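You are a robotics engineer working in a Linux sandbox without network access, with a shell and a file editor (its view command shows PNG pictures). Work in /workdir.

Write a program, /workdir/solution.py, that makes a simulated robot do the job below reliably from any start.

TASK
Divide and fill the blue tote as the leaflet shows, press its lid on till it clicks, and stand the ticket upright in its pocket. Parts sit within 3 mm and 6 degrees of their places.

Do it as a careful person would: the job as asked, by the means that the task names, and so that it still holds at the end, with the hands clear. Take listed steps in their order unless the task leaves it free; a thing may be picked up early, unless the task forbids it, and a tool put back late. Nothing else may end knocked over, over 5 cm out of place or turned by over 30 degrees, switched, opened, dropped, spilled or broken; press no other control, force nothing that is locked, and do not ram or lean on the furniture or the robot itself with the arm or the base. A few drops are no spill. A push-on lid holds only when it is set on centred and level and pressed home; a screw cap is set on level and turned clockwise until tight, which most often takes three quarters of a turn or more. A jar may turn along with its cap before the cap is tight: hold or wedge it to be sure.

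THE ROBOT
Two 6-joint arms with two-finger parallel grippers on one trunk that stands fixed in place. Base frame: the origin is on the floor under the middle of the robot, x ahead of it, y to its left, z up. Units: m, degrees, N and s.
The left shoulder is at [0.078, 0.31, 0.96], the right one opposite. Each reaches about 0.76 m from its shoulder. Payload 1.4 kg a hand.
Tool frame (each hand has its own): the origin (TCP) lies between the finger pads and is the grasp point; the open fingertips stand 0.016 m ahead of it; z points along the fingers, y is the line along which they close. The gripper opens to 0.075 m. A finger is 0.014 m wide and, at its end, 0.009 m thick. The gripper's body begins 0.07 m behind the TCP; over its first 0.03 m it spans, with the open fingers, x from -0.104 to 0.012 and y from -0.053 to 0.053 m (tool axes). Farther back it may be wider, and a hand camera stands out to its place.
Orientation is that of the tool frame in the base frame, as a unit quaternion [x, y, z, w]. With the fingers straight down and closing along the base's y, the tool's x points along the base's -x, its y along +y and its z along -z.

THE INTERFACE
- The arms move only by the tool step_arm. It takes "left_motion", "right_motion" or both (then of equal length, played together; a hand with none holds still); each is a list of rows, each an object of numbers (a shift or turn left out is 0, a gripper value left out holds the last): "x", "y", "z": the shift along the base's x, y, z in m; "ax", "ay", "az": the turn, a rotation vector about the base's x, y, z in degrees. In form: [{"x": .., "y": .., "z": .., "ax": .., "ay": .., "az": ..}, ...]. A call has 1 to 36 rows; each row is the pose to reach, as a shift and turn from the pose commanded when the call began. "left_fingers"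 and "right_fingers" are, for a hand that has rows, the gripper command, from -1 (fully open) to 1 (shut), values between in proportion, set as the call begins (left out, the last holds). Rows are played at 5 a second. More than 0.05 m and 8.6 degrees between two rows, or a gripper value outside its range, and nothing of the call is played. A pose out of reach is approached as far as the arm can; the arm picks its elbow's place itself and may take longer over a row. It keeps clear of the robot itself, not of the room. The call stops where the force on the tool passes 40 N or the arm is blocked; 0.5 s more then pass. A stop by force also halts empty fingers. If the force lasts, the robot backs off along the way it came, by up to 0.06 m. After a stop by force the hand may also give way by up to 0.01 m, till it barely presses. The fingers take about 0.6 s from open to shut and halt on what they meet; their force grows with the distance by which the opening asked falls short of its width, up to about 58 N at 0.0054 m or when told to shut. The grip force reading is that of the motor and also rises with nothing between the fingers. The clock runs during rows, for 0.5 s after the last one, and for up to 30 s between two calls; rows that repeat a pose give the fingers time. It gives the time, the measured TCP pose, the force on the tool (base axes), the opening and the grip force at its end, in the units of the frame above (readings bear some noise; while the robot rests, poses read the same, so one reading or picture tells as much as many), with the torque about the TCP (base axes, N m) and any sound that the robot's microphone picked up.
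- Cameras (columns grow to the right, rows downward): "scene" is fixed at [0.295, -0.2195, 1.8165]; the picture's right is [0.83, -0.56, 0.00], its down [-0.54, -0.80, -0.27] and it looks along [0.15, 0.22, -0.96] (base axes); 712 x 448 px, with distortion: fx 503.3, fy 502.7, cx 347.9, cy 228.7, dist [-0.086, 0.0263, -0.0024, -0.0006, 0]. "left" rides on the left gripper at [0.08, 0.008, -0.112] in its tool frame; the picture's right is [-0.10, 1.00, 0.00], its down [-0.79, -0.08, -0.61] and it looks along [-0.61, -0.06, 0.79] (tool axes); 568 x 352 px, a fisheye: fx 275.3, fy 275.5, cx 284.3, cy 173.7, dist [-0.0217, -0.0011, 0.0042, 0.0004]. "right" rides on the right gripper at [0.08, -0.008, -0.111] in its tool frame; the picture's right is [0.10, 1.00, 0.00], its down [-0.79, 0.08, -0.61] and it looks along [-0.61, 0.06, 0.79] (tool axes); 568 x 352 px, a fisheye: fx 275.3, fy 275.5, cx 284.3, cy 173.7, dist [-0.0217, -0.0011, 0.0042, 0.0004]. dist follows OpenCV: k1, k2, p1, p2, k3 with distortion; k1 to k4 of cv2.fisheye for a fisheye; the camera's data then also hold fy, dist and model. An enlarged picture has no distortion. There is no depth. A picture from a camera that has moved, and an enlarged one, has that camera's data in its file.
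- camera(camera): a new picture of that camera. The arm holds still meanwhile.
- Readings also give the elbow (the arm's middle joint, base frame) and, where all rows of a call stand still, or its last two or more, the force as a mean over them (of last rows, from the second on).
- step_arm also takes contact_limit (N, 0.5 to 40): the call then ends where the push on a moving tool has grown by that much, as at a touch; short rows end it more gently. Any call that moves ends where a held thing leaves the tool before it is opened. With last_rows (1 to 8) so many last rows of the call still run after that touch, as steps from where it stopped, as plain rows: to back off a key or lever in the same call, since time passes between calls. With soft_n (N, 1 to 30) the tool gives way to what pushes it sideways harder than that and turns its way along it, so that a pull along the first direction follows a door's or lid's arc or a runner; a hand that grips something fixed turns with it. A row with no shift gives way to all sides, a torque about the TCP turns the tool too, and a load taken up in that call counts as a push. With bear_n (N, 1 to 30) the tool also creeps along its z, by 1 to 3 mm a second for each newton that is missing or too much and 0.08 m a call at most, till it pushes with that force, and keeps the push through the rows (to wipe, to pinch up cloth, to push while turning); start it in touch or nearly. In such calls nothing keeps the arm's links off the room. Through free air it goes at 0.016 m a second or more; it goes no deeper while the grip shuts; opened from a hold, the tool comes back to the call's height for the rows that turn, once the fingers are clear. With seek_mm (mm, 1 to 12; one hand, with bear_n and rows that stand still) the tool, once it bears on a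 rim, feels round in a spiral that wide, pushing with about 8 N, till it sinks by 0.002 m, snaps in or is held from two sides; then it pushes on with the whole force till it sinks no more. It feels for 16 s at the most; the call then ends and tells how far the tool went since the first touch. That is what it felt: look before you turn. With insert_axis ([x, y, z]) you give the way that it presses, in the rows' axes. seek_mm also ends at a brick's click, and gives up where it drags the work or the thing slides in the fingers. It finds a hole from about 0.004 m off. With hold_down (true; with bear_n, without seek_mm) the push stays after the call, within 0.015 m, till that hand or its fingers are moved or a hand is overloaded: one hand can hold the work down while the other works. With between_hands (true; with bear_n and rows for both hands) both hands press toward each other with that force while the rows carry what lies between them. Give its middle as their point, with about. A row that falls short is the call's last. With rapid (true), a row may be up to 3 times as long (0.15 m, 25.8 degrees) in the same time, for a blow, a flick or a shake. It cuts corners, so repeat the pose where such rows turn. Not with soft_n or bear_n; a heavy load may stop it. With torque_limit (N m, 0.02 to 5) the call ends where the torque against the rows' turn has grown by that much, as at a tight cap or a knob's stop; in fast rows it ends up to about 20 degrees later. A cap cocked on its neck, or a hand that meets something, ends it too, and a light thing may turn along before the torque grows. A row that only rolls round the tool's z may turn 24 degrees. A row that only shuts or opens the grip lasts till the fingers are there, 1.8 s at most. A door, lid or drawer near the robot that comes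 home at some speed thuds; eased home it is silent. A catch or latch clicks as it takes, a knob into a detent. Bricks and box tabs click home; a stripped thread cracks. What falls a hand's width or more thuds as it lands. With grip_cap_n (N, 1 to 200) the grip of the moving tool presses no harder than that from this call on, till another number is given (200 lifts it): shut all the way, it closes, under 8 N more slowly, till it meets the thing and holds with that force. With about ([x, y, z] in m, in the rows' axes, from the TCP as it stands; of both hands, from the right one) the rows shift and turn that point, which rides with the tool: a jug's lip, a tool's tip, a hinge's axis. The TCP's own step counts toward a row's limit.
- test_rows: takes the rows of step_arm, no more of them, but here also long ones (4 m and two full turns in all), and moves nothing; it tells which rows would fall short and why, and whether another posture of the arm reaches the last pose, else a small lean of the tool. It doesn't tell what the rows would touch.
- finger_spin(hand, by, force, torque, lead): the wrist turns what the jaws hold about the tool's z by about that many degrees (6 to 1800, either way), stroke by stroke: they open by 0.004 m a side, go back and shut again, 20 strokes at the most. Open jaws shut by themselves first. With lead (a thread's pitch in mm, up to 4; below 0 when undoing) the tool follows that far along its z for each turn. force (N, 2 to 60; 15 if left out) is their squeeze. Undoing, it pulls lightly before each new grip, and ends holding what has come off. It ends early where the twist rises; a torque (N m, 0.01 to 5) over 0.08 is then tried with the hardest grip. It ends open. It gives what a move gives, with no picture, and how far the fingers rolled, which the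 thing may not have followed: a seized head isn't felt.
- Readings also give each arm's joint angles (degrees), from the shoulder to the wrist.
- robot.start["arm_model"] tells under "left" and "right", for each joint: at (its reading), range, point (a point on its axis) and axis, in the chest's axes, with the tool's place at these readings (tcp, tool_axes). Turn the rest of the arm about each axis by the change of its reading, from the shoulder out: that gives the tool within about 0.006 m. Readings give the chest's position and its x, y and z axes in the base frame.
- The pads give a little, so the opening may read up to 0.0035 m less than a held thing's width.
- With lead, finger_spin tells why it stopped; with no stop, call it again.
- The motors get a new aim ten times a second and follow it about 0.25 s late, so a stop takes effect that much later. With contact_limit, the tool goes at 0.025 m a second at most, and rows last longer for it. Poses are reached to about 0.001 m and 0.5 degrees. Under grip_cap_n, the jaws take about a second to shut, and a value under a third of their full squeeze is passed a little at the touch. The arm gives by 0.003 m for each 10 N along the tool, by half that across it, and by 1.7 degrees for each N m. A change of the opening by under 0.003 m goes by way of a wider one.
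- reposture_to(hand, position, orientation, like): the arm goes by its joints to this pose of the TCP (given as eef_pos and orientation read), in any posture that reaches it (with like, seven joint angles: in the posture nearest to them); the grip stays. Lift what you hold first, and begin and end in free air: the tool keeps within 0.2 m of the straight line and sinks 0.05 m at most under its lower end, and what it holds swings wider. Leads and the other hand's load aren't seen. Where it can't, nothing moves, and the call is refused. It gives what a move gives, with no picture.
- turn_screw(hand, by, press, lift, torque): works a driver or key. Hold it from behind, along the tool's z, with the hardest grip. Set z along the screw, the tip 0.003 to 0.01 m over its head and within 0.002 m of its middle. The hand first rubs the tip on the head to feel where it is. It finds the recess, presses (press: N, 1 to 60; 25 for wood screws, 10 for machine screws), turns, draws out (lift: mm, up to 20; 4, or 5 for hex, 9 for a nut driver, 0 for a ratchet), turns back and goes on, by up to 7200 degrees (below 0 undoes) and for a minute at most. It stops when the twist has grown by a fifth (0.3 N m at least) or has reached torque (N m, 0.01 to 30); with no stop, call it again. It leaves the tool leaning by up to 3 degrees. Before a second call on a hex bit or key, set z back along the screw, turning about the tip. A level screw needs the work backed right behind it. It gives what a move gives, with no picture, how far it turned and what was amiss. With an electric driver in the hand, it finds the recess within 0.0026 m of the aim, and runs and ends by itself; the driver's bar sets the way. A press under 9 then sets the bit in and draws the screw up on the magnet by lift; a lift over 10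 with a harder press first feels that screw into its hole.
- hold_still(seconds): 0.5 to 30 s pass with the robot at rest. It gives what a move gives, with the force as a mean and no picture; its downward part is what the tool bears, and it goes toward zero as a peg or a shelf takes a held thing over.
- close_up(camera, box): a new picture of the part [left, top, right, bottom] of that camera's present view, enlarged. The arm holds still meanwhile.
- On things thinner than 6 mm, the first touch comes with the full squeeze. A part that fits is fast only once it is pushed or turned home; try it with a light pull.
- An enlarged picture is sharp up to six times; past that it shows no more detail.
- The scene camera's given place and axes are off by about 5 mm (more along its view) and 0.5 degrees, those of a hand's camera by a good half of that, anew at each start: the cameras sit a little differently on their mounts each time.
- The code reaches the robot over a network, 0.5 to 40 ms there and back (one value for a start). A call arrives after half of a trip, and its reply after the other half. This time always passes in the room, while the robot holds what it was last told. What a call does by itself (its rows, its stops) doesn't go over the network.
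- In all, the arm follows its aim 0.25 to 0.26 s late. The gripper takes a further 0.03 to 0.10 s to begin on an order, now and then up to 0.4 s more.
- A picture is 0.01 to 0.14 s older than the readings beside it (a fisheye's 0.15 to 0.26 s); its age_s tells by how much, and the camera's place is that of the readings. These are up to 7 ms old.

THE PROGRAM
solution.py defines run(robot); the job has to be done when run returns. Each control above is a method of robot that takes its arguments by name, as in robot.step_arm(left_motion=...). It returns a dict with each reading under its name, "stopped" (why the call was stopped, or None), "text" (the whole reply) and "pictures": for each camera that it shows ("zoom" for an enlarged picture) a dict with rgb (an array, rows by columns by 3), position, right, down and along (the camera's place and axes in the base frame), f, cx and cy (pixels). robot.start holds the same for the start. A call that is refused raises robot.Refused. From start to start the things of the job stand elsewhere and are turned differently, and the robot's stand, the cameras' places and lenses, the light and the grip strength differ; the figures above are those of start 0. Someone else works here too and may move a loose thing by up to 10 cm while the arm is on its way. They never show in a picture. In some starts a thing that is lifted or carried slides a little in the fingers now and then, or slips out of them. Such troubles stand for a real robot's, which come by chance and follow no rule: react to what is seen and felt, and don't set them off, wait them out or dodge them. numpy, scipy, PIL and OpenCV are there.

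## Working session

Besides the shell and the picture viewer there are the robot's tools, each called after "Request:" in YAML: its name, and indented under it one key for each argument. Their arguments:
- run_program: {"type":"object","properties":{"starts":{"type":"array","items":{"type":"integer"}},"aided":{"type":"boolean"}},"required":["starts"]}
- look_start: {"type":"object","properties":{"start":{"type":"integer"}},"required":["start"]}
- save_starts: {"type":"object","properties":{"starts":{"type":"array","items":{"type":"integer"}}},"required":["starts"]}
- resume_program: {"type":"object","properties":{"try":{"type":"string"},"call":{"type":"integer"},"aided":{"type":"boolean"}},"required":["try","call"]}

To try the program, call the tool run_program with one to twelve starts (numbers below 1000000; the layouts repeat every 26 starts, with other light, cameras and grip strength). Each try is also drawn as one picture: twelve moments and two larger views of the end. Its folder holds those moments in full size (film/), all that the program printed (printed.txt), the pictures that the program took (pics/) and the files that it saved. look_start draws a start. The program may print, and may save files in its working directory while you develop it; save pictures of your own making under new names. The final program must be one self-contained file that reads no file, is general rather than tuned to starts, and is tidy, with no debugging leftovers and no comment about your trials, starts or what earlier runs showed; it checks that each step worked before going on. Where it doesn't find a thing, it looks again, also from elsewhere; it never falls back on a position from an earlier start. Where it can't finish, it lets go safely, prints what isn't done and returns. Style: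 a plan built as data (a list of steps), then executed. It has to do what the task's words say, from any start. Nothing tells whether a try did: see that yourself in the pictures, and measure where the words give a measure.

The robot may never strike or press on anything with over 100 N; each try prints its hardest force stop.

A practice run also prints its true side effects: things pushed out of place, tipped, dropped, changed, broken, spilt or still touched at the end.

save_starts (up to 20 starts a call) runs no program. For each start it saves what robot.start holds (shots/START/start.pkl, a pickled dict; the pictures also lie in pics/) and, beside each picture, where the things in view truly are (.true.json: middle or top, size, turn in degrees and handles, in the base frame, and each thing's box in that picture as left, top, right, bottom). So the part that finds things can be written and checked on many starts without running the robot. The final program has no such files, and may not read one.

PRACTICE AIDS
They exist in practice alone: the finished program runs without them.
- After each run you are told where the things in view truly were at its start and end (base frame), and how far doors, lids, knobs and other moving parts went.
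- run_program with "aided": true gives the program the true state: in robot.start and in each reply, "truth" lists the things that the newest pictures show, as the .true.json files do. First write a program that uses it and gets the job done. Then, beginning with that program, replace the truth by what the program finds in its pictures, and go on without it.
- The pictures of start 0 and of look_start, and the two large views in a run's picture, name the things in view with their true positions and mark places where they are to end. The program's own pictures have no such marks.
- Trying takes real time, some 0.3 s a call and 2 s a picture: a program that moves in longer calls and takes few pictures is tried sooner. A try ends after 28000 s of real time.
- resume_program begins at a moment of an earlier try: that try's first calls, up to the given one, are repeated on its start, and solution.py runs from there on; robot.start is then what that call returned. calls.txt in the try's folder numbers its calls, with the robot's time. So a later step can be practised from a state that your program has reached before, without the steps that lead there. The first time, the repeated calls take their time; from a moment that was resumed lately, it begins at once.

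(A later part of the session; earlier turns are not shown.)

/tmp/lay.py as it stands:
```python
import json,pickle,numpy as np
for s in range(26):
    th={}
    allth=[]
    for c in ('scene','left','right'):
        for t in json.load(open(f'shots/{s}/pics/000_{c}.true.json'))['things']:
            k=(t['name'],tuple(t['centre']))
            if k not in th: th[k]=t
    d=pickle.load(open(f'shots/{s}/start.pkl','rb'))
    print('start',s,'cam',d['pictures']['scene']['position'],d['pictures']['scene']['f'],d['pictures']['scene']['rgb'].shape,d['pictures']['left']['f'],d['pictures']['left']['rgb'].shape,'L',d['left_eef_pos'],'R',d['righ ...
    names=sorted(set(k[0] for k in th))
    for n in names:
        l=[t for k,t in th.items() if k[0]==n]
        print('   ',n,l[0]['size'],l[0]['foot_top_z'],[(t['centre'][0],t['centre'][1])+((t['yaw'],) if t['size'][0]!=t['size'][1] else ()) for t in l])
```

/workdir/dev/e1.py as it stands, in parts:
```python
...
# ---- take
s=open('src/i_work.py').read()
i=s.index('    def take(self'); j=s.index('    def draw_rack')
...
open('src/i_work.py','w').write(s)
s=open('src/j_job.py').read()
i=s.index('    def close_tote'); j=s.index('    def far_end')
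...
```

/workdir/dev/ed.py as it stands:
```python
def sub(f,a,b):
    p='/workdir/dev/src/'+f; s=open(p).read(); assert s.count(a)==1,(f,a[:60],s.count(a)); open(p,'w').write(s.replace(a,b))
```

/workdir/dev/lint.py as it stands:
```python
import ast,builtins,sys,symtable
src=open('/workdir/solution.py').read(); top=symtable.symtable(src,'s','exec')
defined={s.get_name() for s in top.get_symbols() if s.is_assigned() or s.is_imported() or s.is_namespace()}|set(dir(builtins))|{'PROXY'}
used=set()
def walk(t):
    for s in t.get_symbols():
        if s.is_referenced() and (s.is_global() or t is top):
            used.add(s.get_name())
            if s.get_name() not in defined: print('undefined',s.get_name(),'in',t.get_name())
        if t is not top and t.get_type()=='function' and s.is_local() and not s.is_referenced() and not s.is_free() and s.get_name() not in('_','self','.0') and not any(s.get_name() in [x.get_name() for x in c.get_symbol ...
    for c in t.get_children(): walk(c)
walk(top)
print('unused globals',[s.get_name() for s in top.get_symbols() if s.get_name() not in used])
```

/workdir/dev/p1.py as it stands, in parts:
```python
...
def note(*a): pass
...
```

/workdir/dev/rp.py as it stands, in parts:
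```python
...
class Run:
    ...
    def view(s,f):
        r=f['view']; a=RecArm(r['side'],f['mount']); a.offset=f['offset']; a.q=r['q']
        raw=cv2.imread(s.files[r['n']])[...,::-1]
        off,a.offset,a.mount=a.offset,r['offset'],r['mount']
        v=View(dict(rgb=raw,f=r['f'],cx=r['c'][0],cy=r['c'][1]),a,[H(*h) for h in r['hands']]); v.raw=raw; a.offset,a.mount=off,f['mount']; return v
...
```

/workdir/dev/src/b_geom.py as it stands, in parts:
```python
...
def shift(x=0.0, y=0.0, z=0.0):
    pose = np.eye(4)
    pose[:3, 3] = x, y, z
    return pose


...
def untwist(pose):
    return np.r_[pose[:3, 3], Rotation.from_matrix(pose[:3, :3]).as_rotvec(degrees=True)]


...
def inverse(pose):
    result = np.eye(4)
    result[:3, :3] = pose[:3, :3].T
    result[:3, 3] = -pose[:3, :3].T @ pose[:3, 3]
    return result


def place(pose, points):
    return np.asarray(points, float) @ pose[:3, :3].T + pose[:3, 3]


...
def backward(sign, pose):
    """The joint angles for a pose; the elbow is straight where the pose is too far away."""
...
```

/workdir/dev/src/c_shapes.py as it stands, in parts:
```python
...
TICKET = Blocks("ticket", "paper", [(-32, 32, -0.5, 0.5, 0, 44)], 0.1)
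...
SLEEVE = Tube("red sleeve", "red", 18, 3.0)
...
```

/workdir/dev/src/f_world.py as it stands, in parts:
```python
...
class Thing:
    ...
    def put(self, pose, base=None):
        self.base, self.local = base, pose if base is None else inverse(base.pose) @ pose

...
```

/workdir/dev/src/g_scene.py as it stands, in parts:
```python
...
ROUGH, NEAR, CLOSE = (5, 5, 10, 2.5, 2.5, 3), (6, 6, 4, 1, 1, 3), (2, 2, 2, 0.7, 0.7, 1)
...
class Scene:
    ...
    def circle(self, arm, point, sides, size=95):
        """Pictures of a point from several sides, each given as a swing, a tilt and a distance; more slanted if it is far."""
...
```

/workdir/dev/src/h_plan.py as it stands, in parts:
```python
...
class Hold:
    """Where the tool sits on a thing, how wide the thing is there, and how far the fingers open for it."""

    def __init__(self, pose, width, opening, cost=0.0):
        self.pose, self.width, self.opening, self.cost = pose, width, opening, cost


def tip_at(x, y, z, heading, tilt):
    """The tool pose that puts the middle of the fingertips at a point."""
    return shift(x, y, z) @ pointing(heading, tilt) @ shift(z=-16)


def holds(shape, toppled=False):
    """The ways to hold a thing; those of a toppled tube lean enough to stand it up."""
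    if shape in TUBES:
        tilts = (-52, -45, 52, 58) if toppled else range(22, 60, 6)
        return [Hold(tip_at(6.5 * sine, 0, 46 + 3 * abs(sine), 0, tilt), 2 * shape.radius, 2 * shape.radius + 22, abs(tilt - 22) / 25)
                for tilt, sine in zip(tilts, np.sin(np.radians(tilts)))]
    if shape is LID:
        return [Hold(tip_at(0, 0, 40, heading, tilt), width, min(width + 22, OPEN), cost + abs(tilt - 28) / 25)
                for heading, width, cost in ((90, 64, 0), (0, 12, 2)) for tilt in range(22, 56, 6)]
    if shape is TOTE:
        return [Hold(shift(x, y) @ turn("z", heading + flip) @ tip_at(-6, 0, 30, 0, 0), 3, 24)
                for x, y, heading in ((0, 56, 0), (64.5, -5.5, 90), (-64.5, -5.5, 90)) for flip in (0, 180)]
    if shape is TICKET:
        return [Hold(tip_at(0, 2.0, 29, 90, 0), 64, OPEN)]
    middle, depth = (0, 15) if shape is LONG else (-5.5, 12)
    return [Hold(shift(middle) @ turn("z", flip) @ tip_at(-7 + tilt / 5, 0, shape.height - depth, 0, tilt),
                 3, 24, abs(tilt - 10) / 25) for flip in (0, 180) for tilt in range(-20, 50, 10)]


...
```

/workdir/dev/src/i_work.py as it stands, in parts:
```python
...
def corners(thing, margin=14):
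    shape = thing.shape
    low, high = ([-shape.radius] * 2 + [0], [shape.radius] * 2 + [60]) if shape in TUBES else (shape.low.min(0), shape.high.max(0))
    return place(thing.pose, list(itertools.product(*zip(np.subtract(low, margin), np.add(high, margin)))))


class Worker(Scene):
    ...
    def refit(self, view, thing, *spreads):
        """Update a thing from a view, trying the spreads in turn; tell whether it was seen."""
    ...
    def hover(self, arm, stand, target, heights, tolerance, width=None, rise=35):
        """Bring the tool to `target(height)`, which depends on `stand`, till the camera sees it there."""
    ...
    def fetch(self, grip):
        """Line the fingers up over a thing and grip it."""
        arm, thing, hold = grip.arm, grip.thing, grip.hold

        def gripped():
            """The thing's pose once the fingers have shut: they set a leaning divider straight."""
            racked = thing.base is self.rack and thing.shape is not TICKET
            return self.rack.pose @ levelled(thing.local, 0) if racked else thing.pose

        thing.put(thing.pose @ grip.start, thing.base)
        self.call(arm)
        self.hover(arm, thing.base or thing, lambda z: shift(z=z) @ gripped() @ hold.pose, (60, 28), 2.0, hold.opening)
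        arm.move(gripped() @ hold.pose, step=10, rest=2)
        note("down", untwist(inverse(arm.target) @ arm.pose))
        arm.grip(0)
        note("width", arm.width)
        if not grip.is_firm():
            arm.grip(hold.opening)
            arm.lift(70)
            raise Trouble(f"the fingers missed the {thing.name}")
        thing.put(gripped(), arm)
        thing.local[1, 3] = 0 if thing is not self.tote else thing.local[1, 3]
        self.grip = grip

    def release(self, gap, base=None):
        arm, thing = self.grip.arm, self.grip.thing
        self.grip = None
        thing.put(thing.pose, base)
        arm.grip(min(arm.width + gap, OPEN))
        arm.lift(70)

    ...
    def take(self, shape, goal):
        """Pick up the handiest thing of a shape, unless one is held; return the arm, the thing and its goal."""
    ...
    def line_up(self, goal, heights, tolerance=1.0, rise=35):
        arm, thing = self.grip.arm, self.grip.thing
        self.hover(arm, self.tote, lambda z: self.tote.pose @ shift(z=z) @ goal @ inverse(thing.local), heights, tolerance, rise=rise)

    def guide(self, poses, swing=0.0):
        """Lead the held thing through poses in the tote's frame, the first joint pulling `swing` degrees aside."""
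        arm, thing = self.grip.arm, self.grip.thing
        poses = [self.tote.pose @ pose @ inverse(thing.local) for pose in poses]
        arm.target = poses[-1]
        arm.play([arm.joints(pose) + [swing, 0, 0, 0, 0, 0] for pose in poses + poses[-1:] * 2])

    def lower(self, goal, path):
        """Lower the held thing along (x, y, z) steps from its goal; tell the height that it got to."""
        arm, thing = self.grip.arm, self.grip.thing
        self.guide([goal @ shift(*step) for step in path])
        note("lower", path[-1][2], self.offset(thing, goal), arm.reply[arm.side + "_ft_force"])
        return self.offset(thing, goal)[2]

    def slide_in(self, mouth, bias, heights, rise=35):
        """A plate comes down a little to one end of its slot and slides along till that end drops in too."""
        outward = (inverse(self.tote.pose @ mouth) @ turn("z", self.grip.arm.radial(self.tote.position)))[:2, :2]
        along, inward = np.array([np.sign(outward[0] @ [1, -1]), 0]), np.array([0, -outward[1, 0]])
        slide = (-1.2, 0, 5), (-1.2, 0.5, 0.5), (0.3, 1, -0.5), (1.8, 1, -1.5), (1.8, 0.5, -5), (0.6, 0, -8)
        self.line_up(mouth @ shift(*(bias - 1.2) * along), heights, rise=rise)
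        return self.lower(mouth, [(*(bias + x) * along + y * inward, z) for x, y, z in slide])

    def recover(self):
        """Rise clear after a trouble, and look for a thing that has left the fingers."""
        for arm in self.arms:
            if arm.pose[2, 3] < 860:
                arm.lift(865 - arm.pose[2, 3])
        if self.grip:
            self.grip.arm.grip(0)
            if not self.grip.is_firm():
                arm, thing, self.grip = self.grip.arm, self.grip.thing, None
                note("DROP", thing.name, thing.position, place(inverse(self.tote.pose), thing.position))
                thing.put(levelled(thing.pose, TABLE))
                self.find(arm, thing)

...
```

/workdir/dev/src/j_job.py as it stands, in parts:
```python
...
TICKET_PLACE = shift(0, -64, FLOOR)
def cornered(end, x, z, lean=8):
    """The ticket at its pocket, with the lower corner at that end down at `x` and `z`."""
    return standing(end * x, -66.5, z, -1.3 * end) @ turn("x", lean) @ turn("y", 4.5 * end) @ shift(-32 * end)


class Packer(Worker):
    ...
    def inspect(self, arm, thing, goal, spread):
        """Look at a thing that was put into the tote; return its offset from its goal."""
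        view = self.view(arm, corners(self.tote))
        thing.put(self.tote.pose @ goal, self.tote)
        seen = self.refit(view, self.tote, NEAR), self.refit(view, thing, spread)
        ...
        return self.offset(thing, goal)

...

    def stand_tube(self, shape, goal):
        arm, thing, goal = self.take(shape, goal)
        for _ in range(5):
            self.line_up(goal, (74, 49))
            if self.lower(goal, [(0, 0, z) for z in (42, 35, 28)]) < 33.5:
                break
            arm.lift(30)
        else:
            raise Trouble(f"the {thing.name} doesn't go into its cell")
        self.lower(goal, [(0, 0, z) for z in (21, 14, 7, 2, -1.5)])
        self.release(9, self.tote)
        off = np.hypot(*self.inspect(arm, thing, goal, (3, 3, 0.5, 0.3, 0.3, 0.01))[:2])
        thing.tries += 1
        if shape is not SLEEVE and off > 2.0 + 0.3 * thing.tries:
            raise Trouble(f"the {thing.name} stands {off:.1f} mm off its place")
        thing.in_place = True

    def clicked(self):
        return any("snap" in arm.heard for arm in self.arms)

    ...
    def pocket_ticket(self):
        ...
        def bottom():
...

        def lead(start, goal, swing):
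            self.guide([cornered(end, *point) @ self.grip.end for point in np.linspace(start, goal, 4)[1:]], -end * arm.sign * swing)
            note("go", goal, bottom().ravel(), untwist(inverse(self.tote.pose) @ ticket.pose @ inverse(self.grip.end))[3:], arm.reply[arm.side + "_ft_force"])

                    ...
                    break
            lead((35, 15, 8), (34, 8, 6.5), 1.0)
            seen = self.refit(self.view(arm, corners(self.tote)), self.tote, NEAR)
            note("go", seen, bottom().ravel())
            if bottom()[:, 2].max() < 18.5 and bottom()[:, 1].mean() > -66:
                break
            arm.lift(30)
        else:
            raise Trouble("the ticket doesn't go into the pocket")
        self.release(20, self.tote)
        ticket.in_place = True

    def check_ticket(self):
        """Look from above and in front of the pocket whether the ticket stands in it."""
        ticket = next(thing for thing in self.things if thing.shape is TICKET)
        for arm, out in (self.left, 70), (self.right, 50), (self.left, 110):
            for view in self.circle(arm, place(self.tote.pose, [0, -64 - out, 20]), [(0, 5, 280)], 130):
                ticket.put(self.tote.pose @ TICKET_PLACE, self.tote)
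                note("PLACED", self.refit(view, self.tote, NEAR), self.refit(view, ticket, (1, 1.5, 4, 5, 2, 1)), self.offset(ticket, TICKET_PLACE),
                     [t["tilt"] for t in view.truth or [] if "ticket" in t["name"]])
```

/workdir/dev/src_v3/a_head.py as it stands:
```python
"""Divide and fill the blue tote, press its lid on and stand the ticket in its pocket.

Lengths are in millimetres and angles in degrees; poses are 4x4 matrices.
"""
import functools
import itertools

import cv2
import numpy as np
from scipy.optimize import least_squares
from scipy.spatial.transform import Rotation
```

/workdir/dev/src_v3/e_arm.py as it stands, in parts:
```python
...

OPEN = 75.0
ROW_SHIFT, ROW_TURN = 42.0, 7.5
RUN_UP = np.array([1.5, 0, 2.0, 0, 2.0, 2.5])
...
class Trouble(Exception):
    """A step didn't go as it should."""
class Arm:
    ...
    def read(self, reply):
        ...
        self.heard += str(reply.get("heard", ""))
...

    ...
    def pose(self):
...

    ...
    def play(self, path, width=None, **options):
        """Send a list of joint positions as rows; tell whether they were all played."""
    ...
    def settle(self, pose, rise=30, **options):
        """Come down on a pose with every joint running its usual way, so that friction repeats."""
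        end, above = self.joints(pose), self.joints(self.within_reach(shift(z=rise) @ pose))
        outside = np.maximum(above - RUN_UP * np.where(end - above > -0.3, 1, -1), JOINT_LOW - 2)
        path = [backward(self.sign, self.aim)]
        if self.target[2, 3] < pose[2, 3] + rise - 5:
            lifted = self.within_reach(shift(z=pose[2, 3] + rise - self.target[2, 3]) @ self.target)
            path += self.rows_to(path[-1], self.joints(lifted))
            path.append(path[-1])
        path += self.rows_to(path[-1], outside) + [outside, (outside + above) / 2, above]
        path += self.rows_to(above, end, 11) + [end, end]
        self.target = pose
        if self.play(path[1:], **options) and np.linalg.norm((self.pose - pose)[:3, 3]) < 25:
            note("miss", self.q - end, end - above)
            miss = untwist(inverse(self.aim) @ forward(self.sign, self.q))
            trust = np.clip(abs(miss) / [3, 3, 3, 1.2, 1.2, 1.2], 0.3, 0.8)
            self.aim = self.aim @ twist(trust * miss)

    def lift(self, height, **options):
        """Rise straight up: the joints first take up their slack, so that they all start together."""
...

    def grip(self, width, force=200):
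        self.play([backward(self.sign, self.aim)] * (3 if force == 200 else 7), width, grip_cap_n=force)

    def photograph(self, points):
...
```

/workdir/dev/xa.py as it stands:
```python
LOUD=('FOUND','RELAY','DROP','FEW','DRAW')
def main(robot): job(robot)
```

```bash
cd /workdir/dev; cp -r src src_v4; python3 - <<'E'
from ed import sub
# grip: retry after a force stop, force per hold
sub('e_arm.py','''        self.play([backward(self.sign, self.aim)] * (3 if force == 200 else 7), width, grip_cap_n=force)
''','''        """Move the fingers; the jolt of their meeting a thing can stop the call, which is then repeated."""
        for _ in range(2):
            with contextlib.suppress(Trouble):
                return self.play([backward(self.sign, self.aim)] * (3 if force == FULL_FORCE else 7), width, grip_cap_n=force)
        raise Trouble(f"the {self.side} fingers are hindered")
''')
sub('e_arm.py','def grip(self, width, force=200):','def grip(self, width, force=FULL_FORCE):')
sub('e_arm.py','OPEN = 75.0\n','OPEN, FULL_FORCE = 75.0, 200\n')
sub('a_head.py','import functools\n','import contextlib\nimport functools\n')
sub('e_arm.py','''        outside = np.maximum(above''','''        above[1] = min(above[1], end[1] - 2.3)
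        outside = np.maximum(above''')
sub('h_plan.py','''    """Where the tool sits on a thing, how wide the thing is there, and how far the fingers open for it."""

    def __init__(self, pose, width, opening, cost=0.0):
        self.pose, self.width, self.opening, self.cost = pose, width, opening, cost
''','''    """Where the tool sits on a thing, how wide the thing is there, how far the fingers open and how hard they shut."""

    def __init__(self, pose, width, opening, cost=0.0, force=FULL_FORCE):
        self.pose, self.width, self.opening, self.cost, self.force = pose, width, opening, cost, force
''')
sub('h_plan.py','2 * shape.radius + 22, abs(tilt - 22) / 25)','2 * shape.radius + 22, abs(tilt - 22) / 25, 16)')
sub('h_plan.py','tip_at(-6, 0, 30, 0, 0), 3, 24)','tip_at(-6, 0, 30, 0, 0), 4.6, 24)')
sub('h_plan.py','tip_at(0, 2.0, 29, 90, 0)','tip_at(0, 3, 29, 90, 0)')
sub('i_work.py','''        arm.grip(0)
        note("width"''','''        arm.grip(0, hold.force)
        note("width"''')
sub('i_work.py','''            if arm.pose[2, 3] < 860:
                arm.lift(865 - arm.pose[2, 3])
        if self.grip:
            self.grip.arm.grip(0)
''','''            if arm.pose[2, 3] < 860:
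                if 0.7 < arm.width < 8 and not self.grip:
                    arm.grip(arm.width + 12)
                arm.lift(865 - arm.pose[2, 3])
        if self.grip:
            self.grip.arm.grip(0, self.grip.hold.force)
''')
# ticket
s=open('src/j_job.py').read()
a=s.index('        def lead(start'); b=s.index('        else:\n            raise Trouble("the ticket doesn')
s=s[:a]+'''        def aim(x, z, steeper=0):
            lean = np.degrees(np.arctan((6 - ticket.local[0, 3]) / 29)) + spare
            return cornered(end, x, z, np.clip(lean, 6, 12) - steeper) @ self.grip.end

        def lead(start, goal, swing):
            self.guide([aim(*point) for point in np.linspace(start, goal, 4)[1:]], -end * arm.sign * swing)
            note("go", goal, bottom().ravel(), untwist(inverse(self.tote.pose) @ ticket.pose @ inverse(self.grip.end))[3:], arm.reply[arm.side + "_ft_force"])

        for spare in 2, 4, 0.5, 3:
            self.hover(arm, self.tote, lambda z: self.tote.pose @ aim(22, 30 + z) @ inverse(ticket.local), (50, 0), 1.5, rise=55)
            note("go", untwist(ticket.local))
            lead((22, 30), (22, 17), 0)
            lead((22, 17), (22, 17), 1.7)
            for x in range(38, 54, 3):
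                lead((x - 6, 15), (x, 15), 1.5)
                if bottom()[:, 2].max() < 20.5:
                    break
            lead((35, 15, 0), (34, 8, 1.5), 1.0)
            seen = self.refit(self.view(arm, corners(self.tote)), self.tote, NEAR)
            note("go", seen, bottom().ravel())
            if bottom()[:, 2].max() < 18.5 and bottom()[:, 1].mean() > -66:
                break
            arm.lift(30)
'''+s[b:]
open('src/j_job.py','w').write(s)
E
grep -n "go" ../runs/029_start74/notes.txt ../runs/029_start55/notes.txt | cut -c1-190 | head -30
```

```text
../runs/029_start74/notes.txt:307:#384 trouble the black tube doesn't go into its cell
../runs/029_start74/notes.txt:353:#435 trouble the black tube doesn't go into its cell
../runs/029_start74/notes.txt:413:#500 trouble the black tube doesn't go into its cell
../runs/029_start74/notes.txt:521:#632 go [   4.6    0.2   44.1  127.1 -127.4   -0.5]
../runs/029_start74/notes.txt:522:#633 go (22, 17) [-44.8 -64.4  24.1  19.  -65.2  18.8] [ 8.3  4.7 -1. ] [-5.6, 5.0, 2.8]
../runs/029_start74/notes.txt:523:#634 go (22, 17) [-44.3 -60.   23.3  19.5 -59.7  18.2] [ 8.1  4.6 -0.1] [-3.0, -0.8, 1.4]
../runs/029_start74/notes.txt:524:#635 go (38, 15) [-39.8 -60.3  23.8  23.8 -60.   16.2] [ 8.2  6.8 -0.2] [-5.9, 1.3, 2.5]
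../runs/029_start74/notes.txt:525:#636 go (41, 15) [-38.7 -60.4  23.5  24.8 -60.1  15.8] [ 8.2  7.  -0.2] [-5.6, 2.0, 2.5]
../runs/029_start74/notes.txt:526:#637 go (44, 15) [-35.2 -59.9  22.4  28.3 -59.6  14.7] [ 8.2  7.  -0.1] [-6.1, 1.6, 2.5]
../runs/029_start74/notes.txt:527:#638 go (47, 15) [-32.7 -60.1  22.4  30.9 -59.7  14.7] [ 8.2  7.  -0.1] [-6.4, 1.6, 2.1]
../runs/029_start74/notes.txt:528:#639 go (50, 15) [-29.9 -60.   21.8  33.6 -59.5  14.1] [ 8.1  7.  -0. ] [-3.9, -0.2, 1.3]
../runs/029_start74/notes.txt:529:#640 go (53, 15) [-30.5 -60.6  21.9  32.9 -60.2  13.4] [ 8.2  7.7 -0.2] [-6.9, 2.4, 1.5]
../runs/029_start74/notes.txt:530:#641 go (34, 8, 6.5) [-31.1 -60.5  16.   32.7 -60.2  10.9] [ 7.7  4.5 -0.1] [3.3, -3.9, 2.6]
../runs/029_start74/notes.txt:531:#642 go True [-32.3 -62.6  15.8  31.5 -62.7  10. ]
../runs/029_start55/notes.txt:447:#539 go [   0.4   -2.3   44.2  126.7 -126.7   -0.5]
../runs/029_start55/notes.txt:448:#540 go (22, 17) [-40.3 -64.9  22.5  23.6 -65.6  17.9] [ 7.9  4.1 -1. ] [0.9, -2.1, 3.0]
../runs/029_start55/notes.txt:449:#541 go (22, 17) [-40.7 -61.9  21.8  23.2 -61.8  17.1] [ 7.7  4.2 -0.2] [-1.8, -1.6, 2.6]
../runs/029_start55/notes.txt:450:#542 go (38, 15) [-38.8 -62.7  22.3  24.8 -62.6  15. ] [ 7.8  6.6 -0.3] [-5.9, 1.8, 2.6]
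../runs/029_start55/notes.txt:451:#543 go (41, 15) [-37.7 -62.8  22.6  25.8 -62.6  14.6] [ 7.9  7.2 -0.3] [-5.4, 3.7, 3.1]
../runs/029_start55/notes.txt:452:#544 go (44, 15) [-37.1 -62.2  22.5  26.4 -61.9  14.2] [ 7.9  7.5 -0.3] [-5.0, 2.7, 3.1]
../runs/029_start55/notes.txt:453:#545 go (47, 15) [-36.6 -62.6  22.4  26.8 -62.3  13.5] [ 7.8  8.  -0.3] [-5.8, 3.3, 2.8]
../runs/029_start55/notes.txt:454:#546 go (50, 15) [-35.8 -62.6  22.   27.5 -62.3  12.5] [ 7.8  8.5 -0.3] [-6.4, 3.3, 3.3]
../runs/029_start55/notes.txt:455:#547 go (53, 15) [-35.5 -62.7  22.7  27.7 -62.3  12.7] [ 7.9  9.  -0.3] [-6.8, 3.8, 2.5]
../runs/029_start55/notes.txt:456:#548 go (34, 8, 6.5) [-35.2 -62.6  21.7  28.5 -62.5  15.2] [ 7.4  5.9 -0.4] [-0.8, -3.5, 7.0]
../runs/029_start55/notes.txt:457:#549 go True [-37.1 -63.8  21.8  26.6 -64.1  15.5]
../runs/029_start55/notes.txt:462:#554 go [   0.5   -2.4   44.1  126.6 -126.7   -0.4]
../runs/029_start55/notes.txt:463:#555 go (22, 17) [-39.9 -66.3  22.5  23.9 -67.3  17.7] [ 8.2  4.3 -1.2] [1.8, -0.5, 1.4]
../runs/029_start55/notes.txt:464:#556 go (22, 17) [-40.4 -63.4  22.   23.5 -63.3  17.2] [ 8.   4.3 -0.2] [-0.4, -3.3, 2.8]
../runs/029_start55/notes.txt:465:#557 go (38, 15) [-37.  -61.9  22.7  26.6 -61.2  16. ] [8.2 6.1 0.2] [-4.5, 2.2, 2.8]
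../runs/029_start55/notes.txt:466:#558 go (41, 15) [-36.2 -62.3  23.   27.4 -61.6  15.9] [8.1 6.4 0.2] [-4.6, 2.7, 3.4]
```

```bash
cd /workdir/dev; python3 - <<'E'
from ed import sub
sub('i_work.py','''    def slide_in(self''','''    def sink(self, goal):
        """Lower a tube in short steps, each steered against the stray of the last; tell whether it got down."""
        steer = np.zeros(3)
        for z in 44, 39, 33, 27, 17, 8, 2, -1.5, -2, -3, -4:
            wanted = np.array([0.8 if z > 30 else 1.4, 0, z])
            height = self.lower(goal, [wanted + steer])
            if z < 0 and height < 1 or z < 20 and height > 33:
                break
            steer = np.clip(steer + [0.7, 0.4, 0.4] * (wanted - self.offset(self.grip.thing, goal)[:3]), [-4, -3, -9], [4, 3, 4])
        return height < 6

    def slide_in(self''')
s=open('src/j_job.py').read()
a=s.index('    def stand_tube'); b=s.index('    def clicked')
s=s[:a]+'''    def stand_tube(self, shape, goal):
        arm, thing, goal = self.take(shape, goal)
        for _ in range(4):
            self.line_up(goal @ shift(0.5), (76, 50), 1.2)
            if self.sink(goal):
                break
            arm.lift(62 - self.offset(thing, goal)[2])
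        else:
            raise Trouble(f"the {thing.name} doesn't go into its cell")
        self.release(9, self.tote)
        along, across = goal[:2, :2] @ (self.inspect(arm, thing, goal, (3, 3, 0.5, 0.3, 0.3, 0.01))[:2] + [0.5, 0])
        off = np.hypot(along, min(abs(across), 2))
        thing.tries += 1
        if shape is not SLEEVE and off > 2.2 + 0.2 * thing.tries:
            raise Trouble(f"the {thing.name} stands {off:.1f} mm off its place")
        thing.in_place = True

'''+s[b:]
a=s.index('    def check_ticket')
s=s[:a]+'''    def check_ticket(self):
        """Look from above and in front of the pocket whether the ticket stands in it."""
        ticket = next(thing for thing in self.things if thing.shape is TICKET)
        for out in 70, 110, 40:
            for view in self.circle(self.left, place(self.tote.pose, [0, -64 - out, 20]), [(0, 5, 280)], 130):
                ticket.put(self.tote.pose @ TICKET_PLACE, self.tote)
                seen = self.refit(view, self.tote, NEAR) and self.refit(view, ticket, (1, 1.5, 4, 5, 2, 1))
                offset = self.offset(ticket, TICKET_PLACE)
                note("PLACED", "ticket", seen, offset)
                if seen and offset[2] < 5.5 and np.abs(offset[3:]).max() < 6:
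                    return
        raise Trouble("the ticket isn't seen upright in its pocket")
'''
open('src/j_job.py','w').write(s)
E
sh build.sh xa.py; python3 lint.py | grep -v "unused local"
```

```text
1501 solution.py
unused globals ['save', 'restore']
```

Request:
run_program:
  starts: [29,52,61,55,62,74]
  aided: true

```text
start 29: the program ran to its end; ended at 820 s after 426 calls; force stops 0; side effects: none; picture: runs/030_start29/film.png
truly, at the start (base frame, m): blue tote middle [0.38, 0.044, 0.765], turned -92.0 degrees; long divider middle [0.393, 0.262, 0.765], turned -73.0 degrees; short divider middle [0.466, 0.284, 0.765], turned -73.0 degrees; long divider middle [0.429, 0.273, 0.765], turned -73.0 degrees; short divider middle [0.502, 0.295, 0.765], turned -73.0 degrees; blacked spacer tube middle [0.268, 0.073, 0.77], turned -153.0 degrees; blacked spacer tube middle [0.315, -0.099, 0.77], turned 11.0 degrees; blacked spacer tube middle [0.366, -0.234, 0.77], turned 95.0 degrees; grooved chrome ferrule middle [0.333, -0.337, 0.77], turned 104.0 degrees; grooved chrome ferrule middle [0.316, -0.196, 0.77], turned -109.0 degrees; grooved chrome ferrule middle [0.521, 0.148, 0.77], turned -131.0 degrees; anodised grip sleeve middle [0.558, -0.295, 0.77], turned 42.0 degrees; anodised grip sleeve middle [0.558, -0.088, 0.77], turned 24.0 degrees; anodised grip sleeve middle [0.429, -0.189, 0.77], turned 79.0 degrees; batch ticket middle [0.356, 0.251, 0.768], turned -73.0 degrees; tote lid middle [0.551, 0.032, 0.767], turned -88.0 degrees
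truly, at the end (base frame, m): blue tote middle [0.38, 0.045, 0.765], turned -51.0 degrees; long divider middle [0.365, 0.033, 0.766], turned -51.0 degrees; short divider middle [0.37, 0.065, 0.766], turned 39.0 degrees; long divider middle [0.394, 0.057, 0.766], turned -51.0 degrees; short divider middle [0.397, 0.032, 0.766], turned 39.0 degrees; blacked spacer tube middle [0.378, -0.01, 0.777], turned -131.0 degrees; blacked spacer tube middle [0.353, 0.024, 0.777], turned 18.0 degrees; blacked spacer tube middle [0.326, 0.057, 0.777], turned 132.0 degrees; grooved chrome ferrule middle [0.407, 0.012, 0.777], turned 156.0 degrees; grooved chrome ferrule middle [0.353, 0.08, 0.777], turned -57.0 degrees; grooved chrome ferrule middle [0.378, 0.045, 0.777], turned -94.0 degrees; anodised grip sleeve middle [0.411, 0.072, 0.777], turned 99.0 degrees; anodised grip sleeve middle [0.383, 0.103, 0.777], turned 106.0 degrees; anodised grip sleeve middle [0.438, 0.039, 0.777], turned 120.0 degrees; batch ticket middle [0.333, 0.008, 0.769], turned 129.0 degrees; tote lid middle [0.384, 0.049, 0.808], turned -50.0 degrees
Trouble while trying to stand a red sleeve in its cell: the right arm stopped: stopped in row 9 (right hand): the held thing left the tool; the commanded pose is now the measured one
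#128 DROP red sleeve [ 550.6 -309.5  820.3] [375.4 -86.3  75.3]
#130 FOUND red sleeve [ 551.2 -310.8  740. ] [ 0.6 -1.3  0. ] 0 [(0.79, 166)]
Trouble while trying to stand a red sleeve in its cell: the right arm stopped: stopped in row 9 (right hand): the held thing left the tool; the commanded pose is now the measured one
#163 DROP red sleeve [ 423.  -200.4  822.4] [ 212.8 -119.9   81.8]
#165 FOUND red sleeve [ 419.9 -190.7  758. ] [-3.   9.7 18. ] 90 [(0.83, 167)]
The tote is filled and shut, and the ticket stands in its pocket.
calls 426 time 820.0

start 52: the program ran to its end; ended at 745 s after 383 calls; force stops 0; side effects: none; picture: runs/030_start52/film.png
truly, at the start (base frame, m): blue tote middle [0.452, -0.001, 0.765], turned 16.0 degrees; long divider middle [0.476, 0.22, 0.765], turned -76.0 degrees; short divider middle [0.549, 0.238, 0.765], turned -76.0 degrees; long divider middle [0.513, 0.229, 0.765], turned -76.0 degrees; short divider middle [0.586, 0.247, 0.765], turned -76.0 degrees; blacked spacer tube middle [0.526, 0.115, 0.77], turned -104.0 degrees; blacked spacer tube middle [0.527, -0.427, 0.77], turned 141.0 degrees; blacked spacer tube middle [0.522, -0.165, 0.77], turned -121.0 degrees; grooved chrome ferrule middle [0.469, -0.13, 0.77], turned -27.0 degrees; grooved chrome ferrule middle [0.469, -0.22, 0.77], turned 127.0 degrees; grooved chrome ferrule middle [0.589, -0.254, 0.77], turned -9.0 degrees; anodised grip sleeve middle [0.596, -0.377, 0.77], turned 52.0 degrees; anodised grip sleeve middle [0.396, 0.128, 0.77], turned 105.0 degrees; anodised grip sleeve middle [0.445, -0.35, 0.77], turned 115.0 degrees; batch ticket middle [0.439, 0.211, 0.768], turned -76.0 degrees; tote lid middle [0.653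, -0.009, 0.767], turned -92.0 degrees
truly, at the end (base frame, m): blue tote middle [0.439, -0.004, 0.765], turned -53.0 degrees; long divider middle [0.454, 0.007, 0.766], turned -53.0 degrees; short divider middle [0.431, 0.016, 0.766], turned 37.0 degrees; long divider middle [0.425, -0.015, 0.766], turned -53.0 degrees; short divider middle [0.456, -0.017, 0.766], turned 37.0 degrees; blacked spacer tube middle [0.436, -0.06, 0.777], turned -54.0 degrees; blacked spacer tube middle [0.385, 0.009, 0.777], turned -169.0 degrees; blacked spacer tube middle [0.411, -0.024, 0.777], turned -100.0 degrees; grooved chrome ferrule middle [0.44, -0.002, 0.777], turned -7.0 degrees; grooved chrome ferrule middle [0.466, -0.037, 0.777], turned 147.0 degrees; grooved chrome ferrule middle [0.414, 0.031, 0.777], turned 22.0 degrees; anodised grip sleeve middle [0.497, -0.012, 0.777], turned 57.0 degrees; anodised grip sleeve middle [0.446, 0.054, 0.777], turned 96.0 degrees; anodised grip sleeve middle [0.47, 0.021, 0.777], turned 165.0 degrees; batch ticket middle [0.437, 0.212, 0.768], turned -77.0 degrees; tote lid middle [0.633, -0.005, 0.767], turned -92.0 degrees
#46 RELAY lid [654.  -25.3 740. ] [632.2 -21.1 740. ] right 46
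Trouble while trying to press the lid on till it clicks: the lid is out of reach
Trouble while trying to press the lid on till it clicks: the lid is out of reach
Trouble while trying to press the lid on till it clicks: the lid is out of reach
Trouble while trying to press the lid on till it clicks: the lid is out of reach
Trouble while trying to press the lid on till it clicks: the lid is out of reach
Trouble while trying to press the lid on till it clicks: the lid is out of reach
Trouble while trying to press the lid on till it clicks: the lid is out of reach
Not done: press the lid on till it clicks; stand the ticket in its pocket; see that the ticket stands upright
calls 383 time 745.4

start 61: the program ran to its end; ended at 1082 s after 581 calls; force stops 0; side effects: none; picture: runs/030_start61/film.png
truly, at the start (base frame, m): blue tote middle [0.433, 0.179, 0.765], turned 61.0 degrees; long divider middle [0.475, 0.372, 0.765], turned -90.0 degrees; short divider middle [0.551, 0.372, 0.765], turned -90.0 degrees; long divider middle [0.513, 0.372, 0.765], turned -90.0 degrees; short divider middle [0.589, 0.372, 0.765], turned -90.0 degrees; blacked spacer tube middle [0.363, 0.356, 0.77], turned 29.0 degrees; blacked spacer tube middle [0.521, -0.198, 0.77], turned 83.0 degrees; blacked spacer tube middle [0.514, -0.094, 0.77], turned 109.0 degrees; grooved chrome ferrule middle [0.428, -0.101, 0.77], turned 135.0 degrees; grooved chrome ferrule middle [0.543, -0.27, 0.77], turned -170.0 degrees; grooved chrome ferrule middle [0.588, 0.245, 0.77], turned -119.0 degrees; anodised grip sleeve middle [0.353, -0.193, 0.77], turned -32.0 degrees; anodised grip sleeve middle [0.571, -0.132, 0.77], turned -144.0 degrees; anodised grip sleeve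 middle [0.384, -0.02, 0.77], turned -70.0 degrees; batch ticket middle [0.437, 0.371, 0.768], turned -90.0 degrees; tote lid middle [0.601, 0.103, 0.767], turned -93.0 degrees
truly, at the end (base frame, m): blue tote middle [0.432, 0.188, 0.765], turned 145.0 degrees; long divider middle [0.422, 0.173, 0.766], turned 145.0 degrees; short divider middle [0.447, 0.171, 0.766], turned -125.0 degrees; long divider middle [0.443, 0.203, 0.766], turned 145.0 degrees; short divider middle [0.412, 0.195, 0.766], turned -125.0 degrees; blacked spacer tube middle [0.451, 0.216, 0.777], turned 55.0 degrees; blacked spacer tube middle [0.417, 0.244, 0.777], turned 129.0 degrees; blacked spacer tube middle [0.487, 0.19, 0.777], turned -160.0 degrees; grooved chrome ferrule middle [0.468, 0.163, 0.777], turned -170.0 degrees; grooved chrome ferrule middle [0.398, 0.215, 0.777], turned -110.0 degrees; grooved chrome ferrule middle [0.433, 0.188, 0.777], turned -93.0 degrees; anodised grip sleeve middle [0.443, 0.13, 0.777], turned 9.0 degrees; anodised grip sleeve middle [0.374, 0.18, 0.777], turned -150.0 degrees; anodised grip sleeve middle [0.41, 0.154, 0.777], turned 16.0 degrees; batch ticket middle [0.465, 0.235, 0.769], turned -35.0 degrees; tote lid middle [0.429, 0.183, 0.808], turned -35.0 degrees
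Trouble while trying to find the things on the table: the lid isn't seen clearly
#85 DRAW 3 [inf 3.3 inf 2.4 inf 2.1 3.2 1.7 2. ]
#86 DRAW [ 2.2 19.4  1.9  3.   1.   1.2]
Trouble while trying to stand a chrome ferrule in its cell: the chrome ferrule stands 3.7 mm off its place
The tote is filled and shut, and the ticket stands in its pocket.
calls 581 time 1082.1

start 55: the program ran to its end; ended at 586 s after 286 calls; force stops 0; side effects: none; picture: runs/030_start55/film.png
truly, at the start (base frame, m): blue tote middle [0.38, 0.044, 0.765], turned -92.0 degrees; long divider middle [0.393, 0.262, 0.765], turned -73.0 degrees; short divider middle [0.466, 0.284, 0.765], turned -73.0 degrees; long divider middle [0.429, 0.273, 0.765], turned -73.0 degrees; short divider middle [0.502, 0.295, 0.765], turned -73.0 degrees; blacked spacer tube middle [0.268, 0.073, 0.77], turned -153.0 degrees; blacked spacer tube middle [0.315, -0.099, 0.77], turned 11.0 degrees; blacked spacer tube middle [0.366, -0.234, 0.77], turned 95.0 degrees; grooved chrome ferrule middle [0.333, -0.337, 0.77], turned 104.0 degrees; grooved chrome ferrule middle [0.316, -0.196, 0.77], turned -109.0 degrees; grooved chrome ferrule middle [0.521, 0.148, 0.77], turned -131.0 degrees; anodised grip sleeve middle [0.558, -0.295, 0.77], turned 42.0 degrees; anodised grip sleeve middle [0.558, -0.088, 0.77], turned 24.0 degrees; anodised grip sleeve middle [0.429, -0.189, 0.77], turned 79.0 degrees; batch ticket middle [0.356, 0.251, 0.768], turned -73.0 degrees; tote lid middle [0.551, 0.032, 0.767], turned -88.0 degrees
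truly, at the end (base frame, m): blue tote middle [0.38, 0.046, 0.765], turned -49.0 degrees; long divider middle [0.366, 0.034, 0.766], turned -49.0 degrees; short divider middle [0.37, 0.066, 0.766], turned 41.0 degrees; long divider middle [0.394, 0.058, 0.766], turned -49.0 degrees; short divider middle [0.398, 0.033, 0.766], turned 41.0 degrees; blacked spacer tube middle [0.268, 0.073, 0.77], turned -153.0 degrees; blacked spacer tube middle [0.315, -0.099, 0.77], turned 11.0 degrees; blacked spacer tube middle [0.366, -0.234, 0.77], turned 95.0 degrees; grooved chrome ferrule middle [0.353, 0.08, 0.777], turned 157.0 degrees; grooved chrome ferrule middle [0.316, -0.196, 0.77], turned -109.0 degrees; grooved chrome ferrule middle [0.381, 0.045, 0.777], turned -93.0 degrees; anodised grip sleeve middle [0.41, 0.073, 0.777], turned 81.0 degrees; anodised grip sleeve middle [0.438, 0.04, 0.777], turned 108.0 degrees; anodised grip sleeve middle [0.384, 0.104, 0.777], turned 79.0 degrees; batch ticket middle [0.353, 0.25, 0.768], turned -73.0 degrees; tote lid middle [0.551, 0.032, 0.767], turned -88.0 degrees
#158 FOUND red sleeve [ 356.3 -149.4  740. ] [-75.4  53.2   0. ] 0 [(0.76, 165)]
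Trouble while trying to stand a red sleeve in its cell: the red sleeve wasn't where it had been
Trouble while trying to stand a chrome ferrule in its cell: the chrome ferrule is out of reach
Trouble while trying to stand a chrome ferrule in its cell: the chrome ferrule is out of reach
Trouble while trying to stand a chrome ferrule in its cell: the chrome ferrule is out of reach
Trouble while trying to stand a chrome ferrule in its cell: the chrome ferrule is out of reach
Trouble while trying to stand a chrome ferrule in its cell: the chrome ferrule is out of reach
Trouble while trying to stand a chrome ferrule in its cell: the chrome ferrule is out of reach
Trouble while trying to stand a chrome ferrule in its cell: the chrome ferrule is out of reach
Not done: stand a chrome ferrule in its cell; stand a black tube in its cell; stand a black tube in its cell; stand a black tube in its cell; press the lid on till it clicks; stand the ticket in its pocket; see that the ticket stands upright
calls 286 time 585.9

start 62: the program ran to its end; ended at 290 s after 134 calls; force stops 0; side effects: none; picture: runs/030_start62/film.png
truly, at the start (base frame, m): blue tote middle [0.477, 0.09, 0.765], turned -90.0 degrees; long divider middle [0.528, 0.346, 0.765], turned -106.0 degrees; short divider middle [0.601, 0.326, 0.765], turned -106.0 degrees; long divider middle [0.565, 0.336, 0.765], turned -106.0 degrees; short divider middle [0.638, 0.316, 0.765], turned -106.0 degrees; blacked spacer tube middle [0.584, -0.143, 0.77], turned -69.0 degrees; blacked spacer tube middle [0.377, 0.013, 0.77], turned -47.0 degrees; blacked spacer tube middle [0.492, -0.185, 0.77], turned 158.0 degrees; grooved chrome ferrule middle [0.511, -0.112, 0.77], turned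 67.0 degrees; grooved chrome ferrule middle [0.396, -0.047, 0.77], turned -8.0 degrees; grooved chrome ferrule middle [0.628, -0.023, 0.77], turned -80.0 degrees; anodised grip sleeve middle [0.76, -0.183, 0.77], turned 106.0 degrees; anodised grip sleeve middle [0.635, -0.264, 0.77], turned -23.0 degrees; anodised grip sleeve middle [0.479, -0.273, 0.77], turned -80.0 degrees; batch ticket middle [0.492, 0.357, 0.768], turned -106.0 degrees; tote lid middle [0.642, 0.137, 0.767], turned 79.0 degrees
truly, at the end (base frame, m): blue tote middle [0.475, 0.091, 0.765], turned -41.0 degrees; long divider middle [0.488, 0.105, 0.766], turned 139.0 degrees; short divider middle [0.463, 0.109, 0.766], turned 49.0 degrees; long divider middle [0.463, 0.077, 0.766], turned 139.0 degrees; short divider middle [0.6, 0.306, 0.765], turned -120.0 degrees; blacked spacer tube middle [0.584, -0.143, 0.77], turned -69.0 degrees; blacked spacer tube middle [0.377, 0.013, 0.77], turned -47.0 degrees; blacked spacer tube middle [0.492, -0.185, 0.77], turned 158.0 degrees; grooved chrome ferrule middle [0.511, -0.112, 0.77], turned 67.0 degrees; grooved chrome ferrule middle [0.396, -0.047, 0.77], turned -8.0 degrees; grooved chrome ferrule middle [0.628, -0.023, 0.77], turned -80.0 degrees; anodised grip sleeve middle [0.76, -0.183, 0.77], turned 106.0 degrees; anodised grip sleeve middle [0.635, -0.264, 0.77], turned -23.0 degrees; anodised grip sleeve middle [0.479, -0.273, 0.77], turned -80.0 degrees; batch ticket middle [0.467, 0.379, 0.768], turned -120.0 degrees; tote lid middle [0.642, 0.137, 0.767], turned 79.0 degrees
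#56 DRAW 5 [inf inf inf 3.4 inf 2.8 inf 2.4 inf]
#57 DRAW [ 0.5 22.4  2.9  3.3  1.1  0.8]
#114 DRAW 5 [3.2 inf inf 3.5 inf 2.8 inf 2.4 inf]
#115 DRAW [-2.1 13.4  2.7  2.4  1.7  1. ]
Trouble while trying to slot in a short divider: the short divider is out of reach
Trouble while trying to slot in a short divider: the short divider is out of reach
Trouble while trying to slot in a short divider: the short divider is out of reach
Trouble while trying to slot in a short divider: the short divider is out of reach
Trouble while trying to slot in a short divider: the short divider is out of reach
Trouble while trying to slot in a short divider: the short divider is out of reach
Trouble while trying to slot in a short divider: the short divider is out of reach
Not done: slot in a short divider; stand a red sleeve in its cell; stand a red sleeve in its cell; stand a red sleeve in its cell; stand a chrome ferrule in its cell; stand a chrome ferrule in its cell; stand a chrome ferrule in its cell; stand a black tube in its cell; stand a black tube in its cell; stand a black tube in its cell; press the lid on till it clicks; stand the ticket in its pocket; see that the ticket stands upright
calls 134 time 289.9

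start 74: the program ran to its end; ended at 240 s after 114 calls; force stops 0; side effects: none; picture: runs/030_start74/film.png
truly, at the start (base frame, m): blue tote middle [0.487, 0.171, 0.765], turned 70.0 degrees; long divider middle [0.471, 0.358, 0.765], turned -81.0 degrees; short divider middle [0.546, 0.371, 0.765], turned -81.0 degrees; long divider middle [0.509, 0.365, 0.765], turned -81.0 degrees; short divider middle [0.584, 0.377, 0.765], turned -81.0 degrees; blacked spacer tube middle [0.383, -0.071, 0.77], turned 161.0 degrees; blacked spacer tube middle [0.609, -0.014, 0.77], turned 164.0 degrees; blacked spacer tube middle [0.387, -0.173, 0.77], turned -46.0 degrees; grooved chrome ferrule middle [0.536, -0.037, 0.77], turned -86.0 degrees; grooved chrome ferrule middle [0.501, -0.091, 0.77], turned 85.0 degrees; grooved chrome ferrule middle [0.671, -0.17, 0.77], turned 152.0 degrees; anodised grip sleeve middle [0.684, -0.088, 0.77], turned -102.0 degrees; anodised grip sleeve middle [0.433, -0.017, 0.77], turned -103.0 degrees; anodised grip sleeve middle [0.562, -0.12, 0.77], turned 173.0 degrees; batch ticket middle [0.434, 0.352, 0.768], turned -81.0 degrees; tote lid middle [0.656, 0.166, 0.767], turned -86.0 degrees
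truly, at the end (base frame, m): blue tote middle [0.481, 0.171, 0.765], turned -30.0 degrees; long divider middle [0.491, 0.186, 0.766], turned -30.0 degrees; short divider middle [0.466, 0.186, 0.766], turned 60.0 degrees; long divider middle [0.472, 0.155, 0.766], turned -30.0 degrees; short divider middle [0.571, 0.367, 0.765], turned -86.0 degrees; blacked spacer tube middle [0.383, -0.071, 0.77], turned 161.0 degrees; blacked spacer tube middle [0.609, -0.014, 0.77], turned 164.0 degrees; blacked spacer tube middle [0.387, -0.173, 0.77], turned -46.0 degrees; grooved chrome ferrule middle [0.536, -0.037, 0.77], turned -86.0 degrees; grooved chrome ferrule middle [0.501, -0.091, 0.77], turned 85.0 degrees; grooved chrome ferrule middle [0.671, -0.17, 0.77], turned 152.0 degrees; anodised grip sleeve middle [0.684, -0.088, 0.77], turned -102.0 degrees; anodised grip sleeve middle [0.433, -0.017, 0.77], turned -103.0 degrees; anodised grip sleeve middle [0.562, -0.12, 0.77], turned 173.0 degrees; batch ticket middle [0.42, 0.355, 0.768], turned -86.0 degrees; tote lid middle [0.656, 0.166, 0.767], turned -86.0 degrees
#56 DRAW 1 [inf 2.2 2.  1.9 1.8 1.7 1.7 1.7 1.6]
#57 DRAW [ 0.8 11.6  0.6  1.5  0.8  1.1]
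Trouble while trying to slot in a short divider: the short divider is out of reach
Trouble while trying to slot in a short divider: the short divider is out of reach
Trouble while trying to slot in a short divider: the short divider is out of reach
Trouble while trying to slot in a short divider: the short divider is out of reach
Trouble while trying to slot in a short divider: the short divider is out of reach
Trouble while trying to slot in a short divider: the short divider is out of reach
Trouble while trying to slot in a short divider: the short divider is out of reach
Not done: slot in a short divider; stand a red sleeve in its cell; stand a red sleeve in its cell; stand a red sleeve in its cell; stand a chrome ferrule in its cell; stand a chrome ferrule in its cell; stand a chrome ferrule in its cell; stand a black tube in its cell; stand a black tube in its cell; stand a black tube in its cell; press the lid on till it clicks; stand the ticket in its pocket; see that the ticket stands upright
calls 114 time 240.3
```

```bash
cd /workdir/dev; cat p1.py core.py lay.py; grep -n "TAKE\|YAW\|RELAY" ../runs/030_start55/notes.txt ../runs/030_start29/notes.txt ../runs/030_start52/notes.txt | cut -d: -f3-
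```

```text
from rp import *
import core, sys
def note(*a): pass
core.note=note
class A(Arm):
    def __init__(s,side): s.side=side; s.sign=1 if side=='left' else -1; s.offset=np.zeros(6); s.mount=MOUNT[side]
def world(s):
    L=layout(s); w=Packer.__new__(Packer); w.left,w.right=w.arms=A('left'),A('right')
    T=tpose(L['blue tote'][0]); T[2,3]=743; w.tote=Thing(TOTE,T); w.lid=Thing(LID,levelled(tpose(L['tote lid'][0]),TABLE)); w.tote_home=T
    lo=[np.array(t['centre'])*1e3 for t in L['long divider']]; sh=np.mean([np.array(t['centre'])*1e3 for t in L['short divider']],0)
    c=min(lo,key=lambda p:np.linalg.norm(p-sh)); w.rack=Thing(RACK,standing(c[0],c[1],746,bearing(sh-c)-90)); w.rack_home=w.rack.pose
    w.things=[w.tote,w.lid,w.rack]+[Thing(a,w.rack.pose@shift(y=y),w.rack) for a,y in RACKED]
    for a in TUBES: w.things+=[Thing(a,levelled(tpose(t),TABLE)) for t in L.get(NM[a.name],[])]
    return w
if __name__=='__main__':
  for s in range(26):
    w=world(s); arm=w.left; out=[]
    def cost(pose,part): return min(h.cost+effort(arm,pose@part.local@h.pose,h.opening,[]) for h in holds(part.shape))
    P=[p for p in w.things if p.base is w.rack]; P.sort(key=lambda p:p.local[1,3])
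    print(s,np.round([cost(w.rack.pose,p) for p in P],1),end=' ')
    if max(cost(w.rack.pose,p) for p in P[1:])>3:
        print([(way,sense*angle,round(max(cost(pose,p) for p in P[2:]),1),round(clearance(place(pose,RACK.top_edge()[0]),w.others(w.rack)))) for way,angle in DRAWS for sense in (-1,1) for pose in [w.rack_home@shift(y=-way)@turn('z',sense*angle)]],end='')
    print()
import glob,pickle,sys
for f in sorted(glob.glob('/workdir/dev/src/[a-y]_*.py')): exec(compile(open(f).read(),f,'exec'))
np.set_printoptions(suppress=True,linewidth=200,precision=2)
import json,numpy as np
def layout(s):
    th={}
    for c in ('scene','left','right'):
        for t in json.load(open(f'/workdir/shots/{s%26}/pics/000_{c}.true.json'))['things']: th[(t['name'],tuple(t['centre']))]=t
    out={}
    for (n,c),t in th.items(): out.setdefault(n,[]).append(t)
    return out
#33 YAW -94.30596474208981 -53.52614894862169
#47 TAKE long divider left 10 3.0
#68 TAKE long divider left 10 3.0
#85 TAKE short divider left 10 4.5
#106 TAKE short divider left 10 4.6
#128 TAKE red sleeve right 22 2.9
#154 TAKE red sleeve right 22 3.7
#158 TAKE red sleeve left 22 3.4
#190 TAKE red sleeve right 22 3.8
#221 TAKE chrome ferrule left 22 3.2
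#252 TAKE chrome ferrule right 22 4.2
#33 YAW -94.5471429093615 -53.36897686289856
#47 TAKE long divider left 10 3.0
#66 TAKE long divider left 10 3.0
#82 TAKE short divider left 10 4.5
#101 TAKE short divider left 10 4.6
#119 TAKE red sleeve right 22 2.9
#130 TAKE red sleeve right 22 2.9
#155 TAKE red sleeve right 22 3.6
#165 TAKE red sleeve right 22 3.7
#196 TAKE red sleeve right 52 5.9
#220 TAKE chrome ferrule left 22 3.2
#243 TAKE chrome ferrule right 22 4.7
#270 TAKE chrome ferrule right 22 4.4
#294 TAKE black tube right 22 3.1
#322 TAKE black tube right 22 3.4
#344 TAKE black tube right 22 3.5
#366 TAKE lid right 34 3.1
#396 TAKE ticket left 0 3.8
#33 YAW 13.856202232584028 -52.88000575952821
#46 RELAY lid [654.  -25.3 740. ] [632.2 -21.1 740. ] right 46
#62 TAKE long divider left 10 3.0
#91 TAKE long divider left 10 3.0
#113 TAKE short divider left 10 4.6
#135 TAKE short divider left 30 6.4
#156 TAKE red sleeve right 22 2.9
#182 TAKE red sleeve left 22 3.3
#207 TAKE red sleeve right 22 3.7
#235 TAKE chrome ferrule right 22 2.8
#260 TAKE chrome ferrule right 22 4.6
#285 TAKE chrome ferrule right 22 3.8
#311 TAKE black tube right 22 2.8
#333 TAKE black tube right 22 3.3
#357 TAKE black tube left 22 4.0
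```

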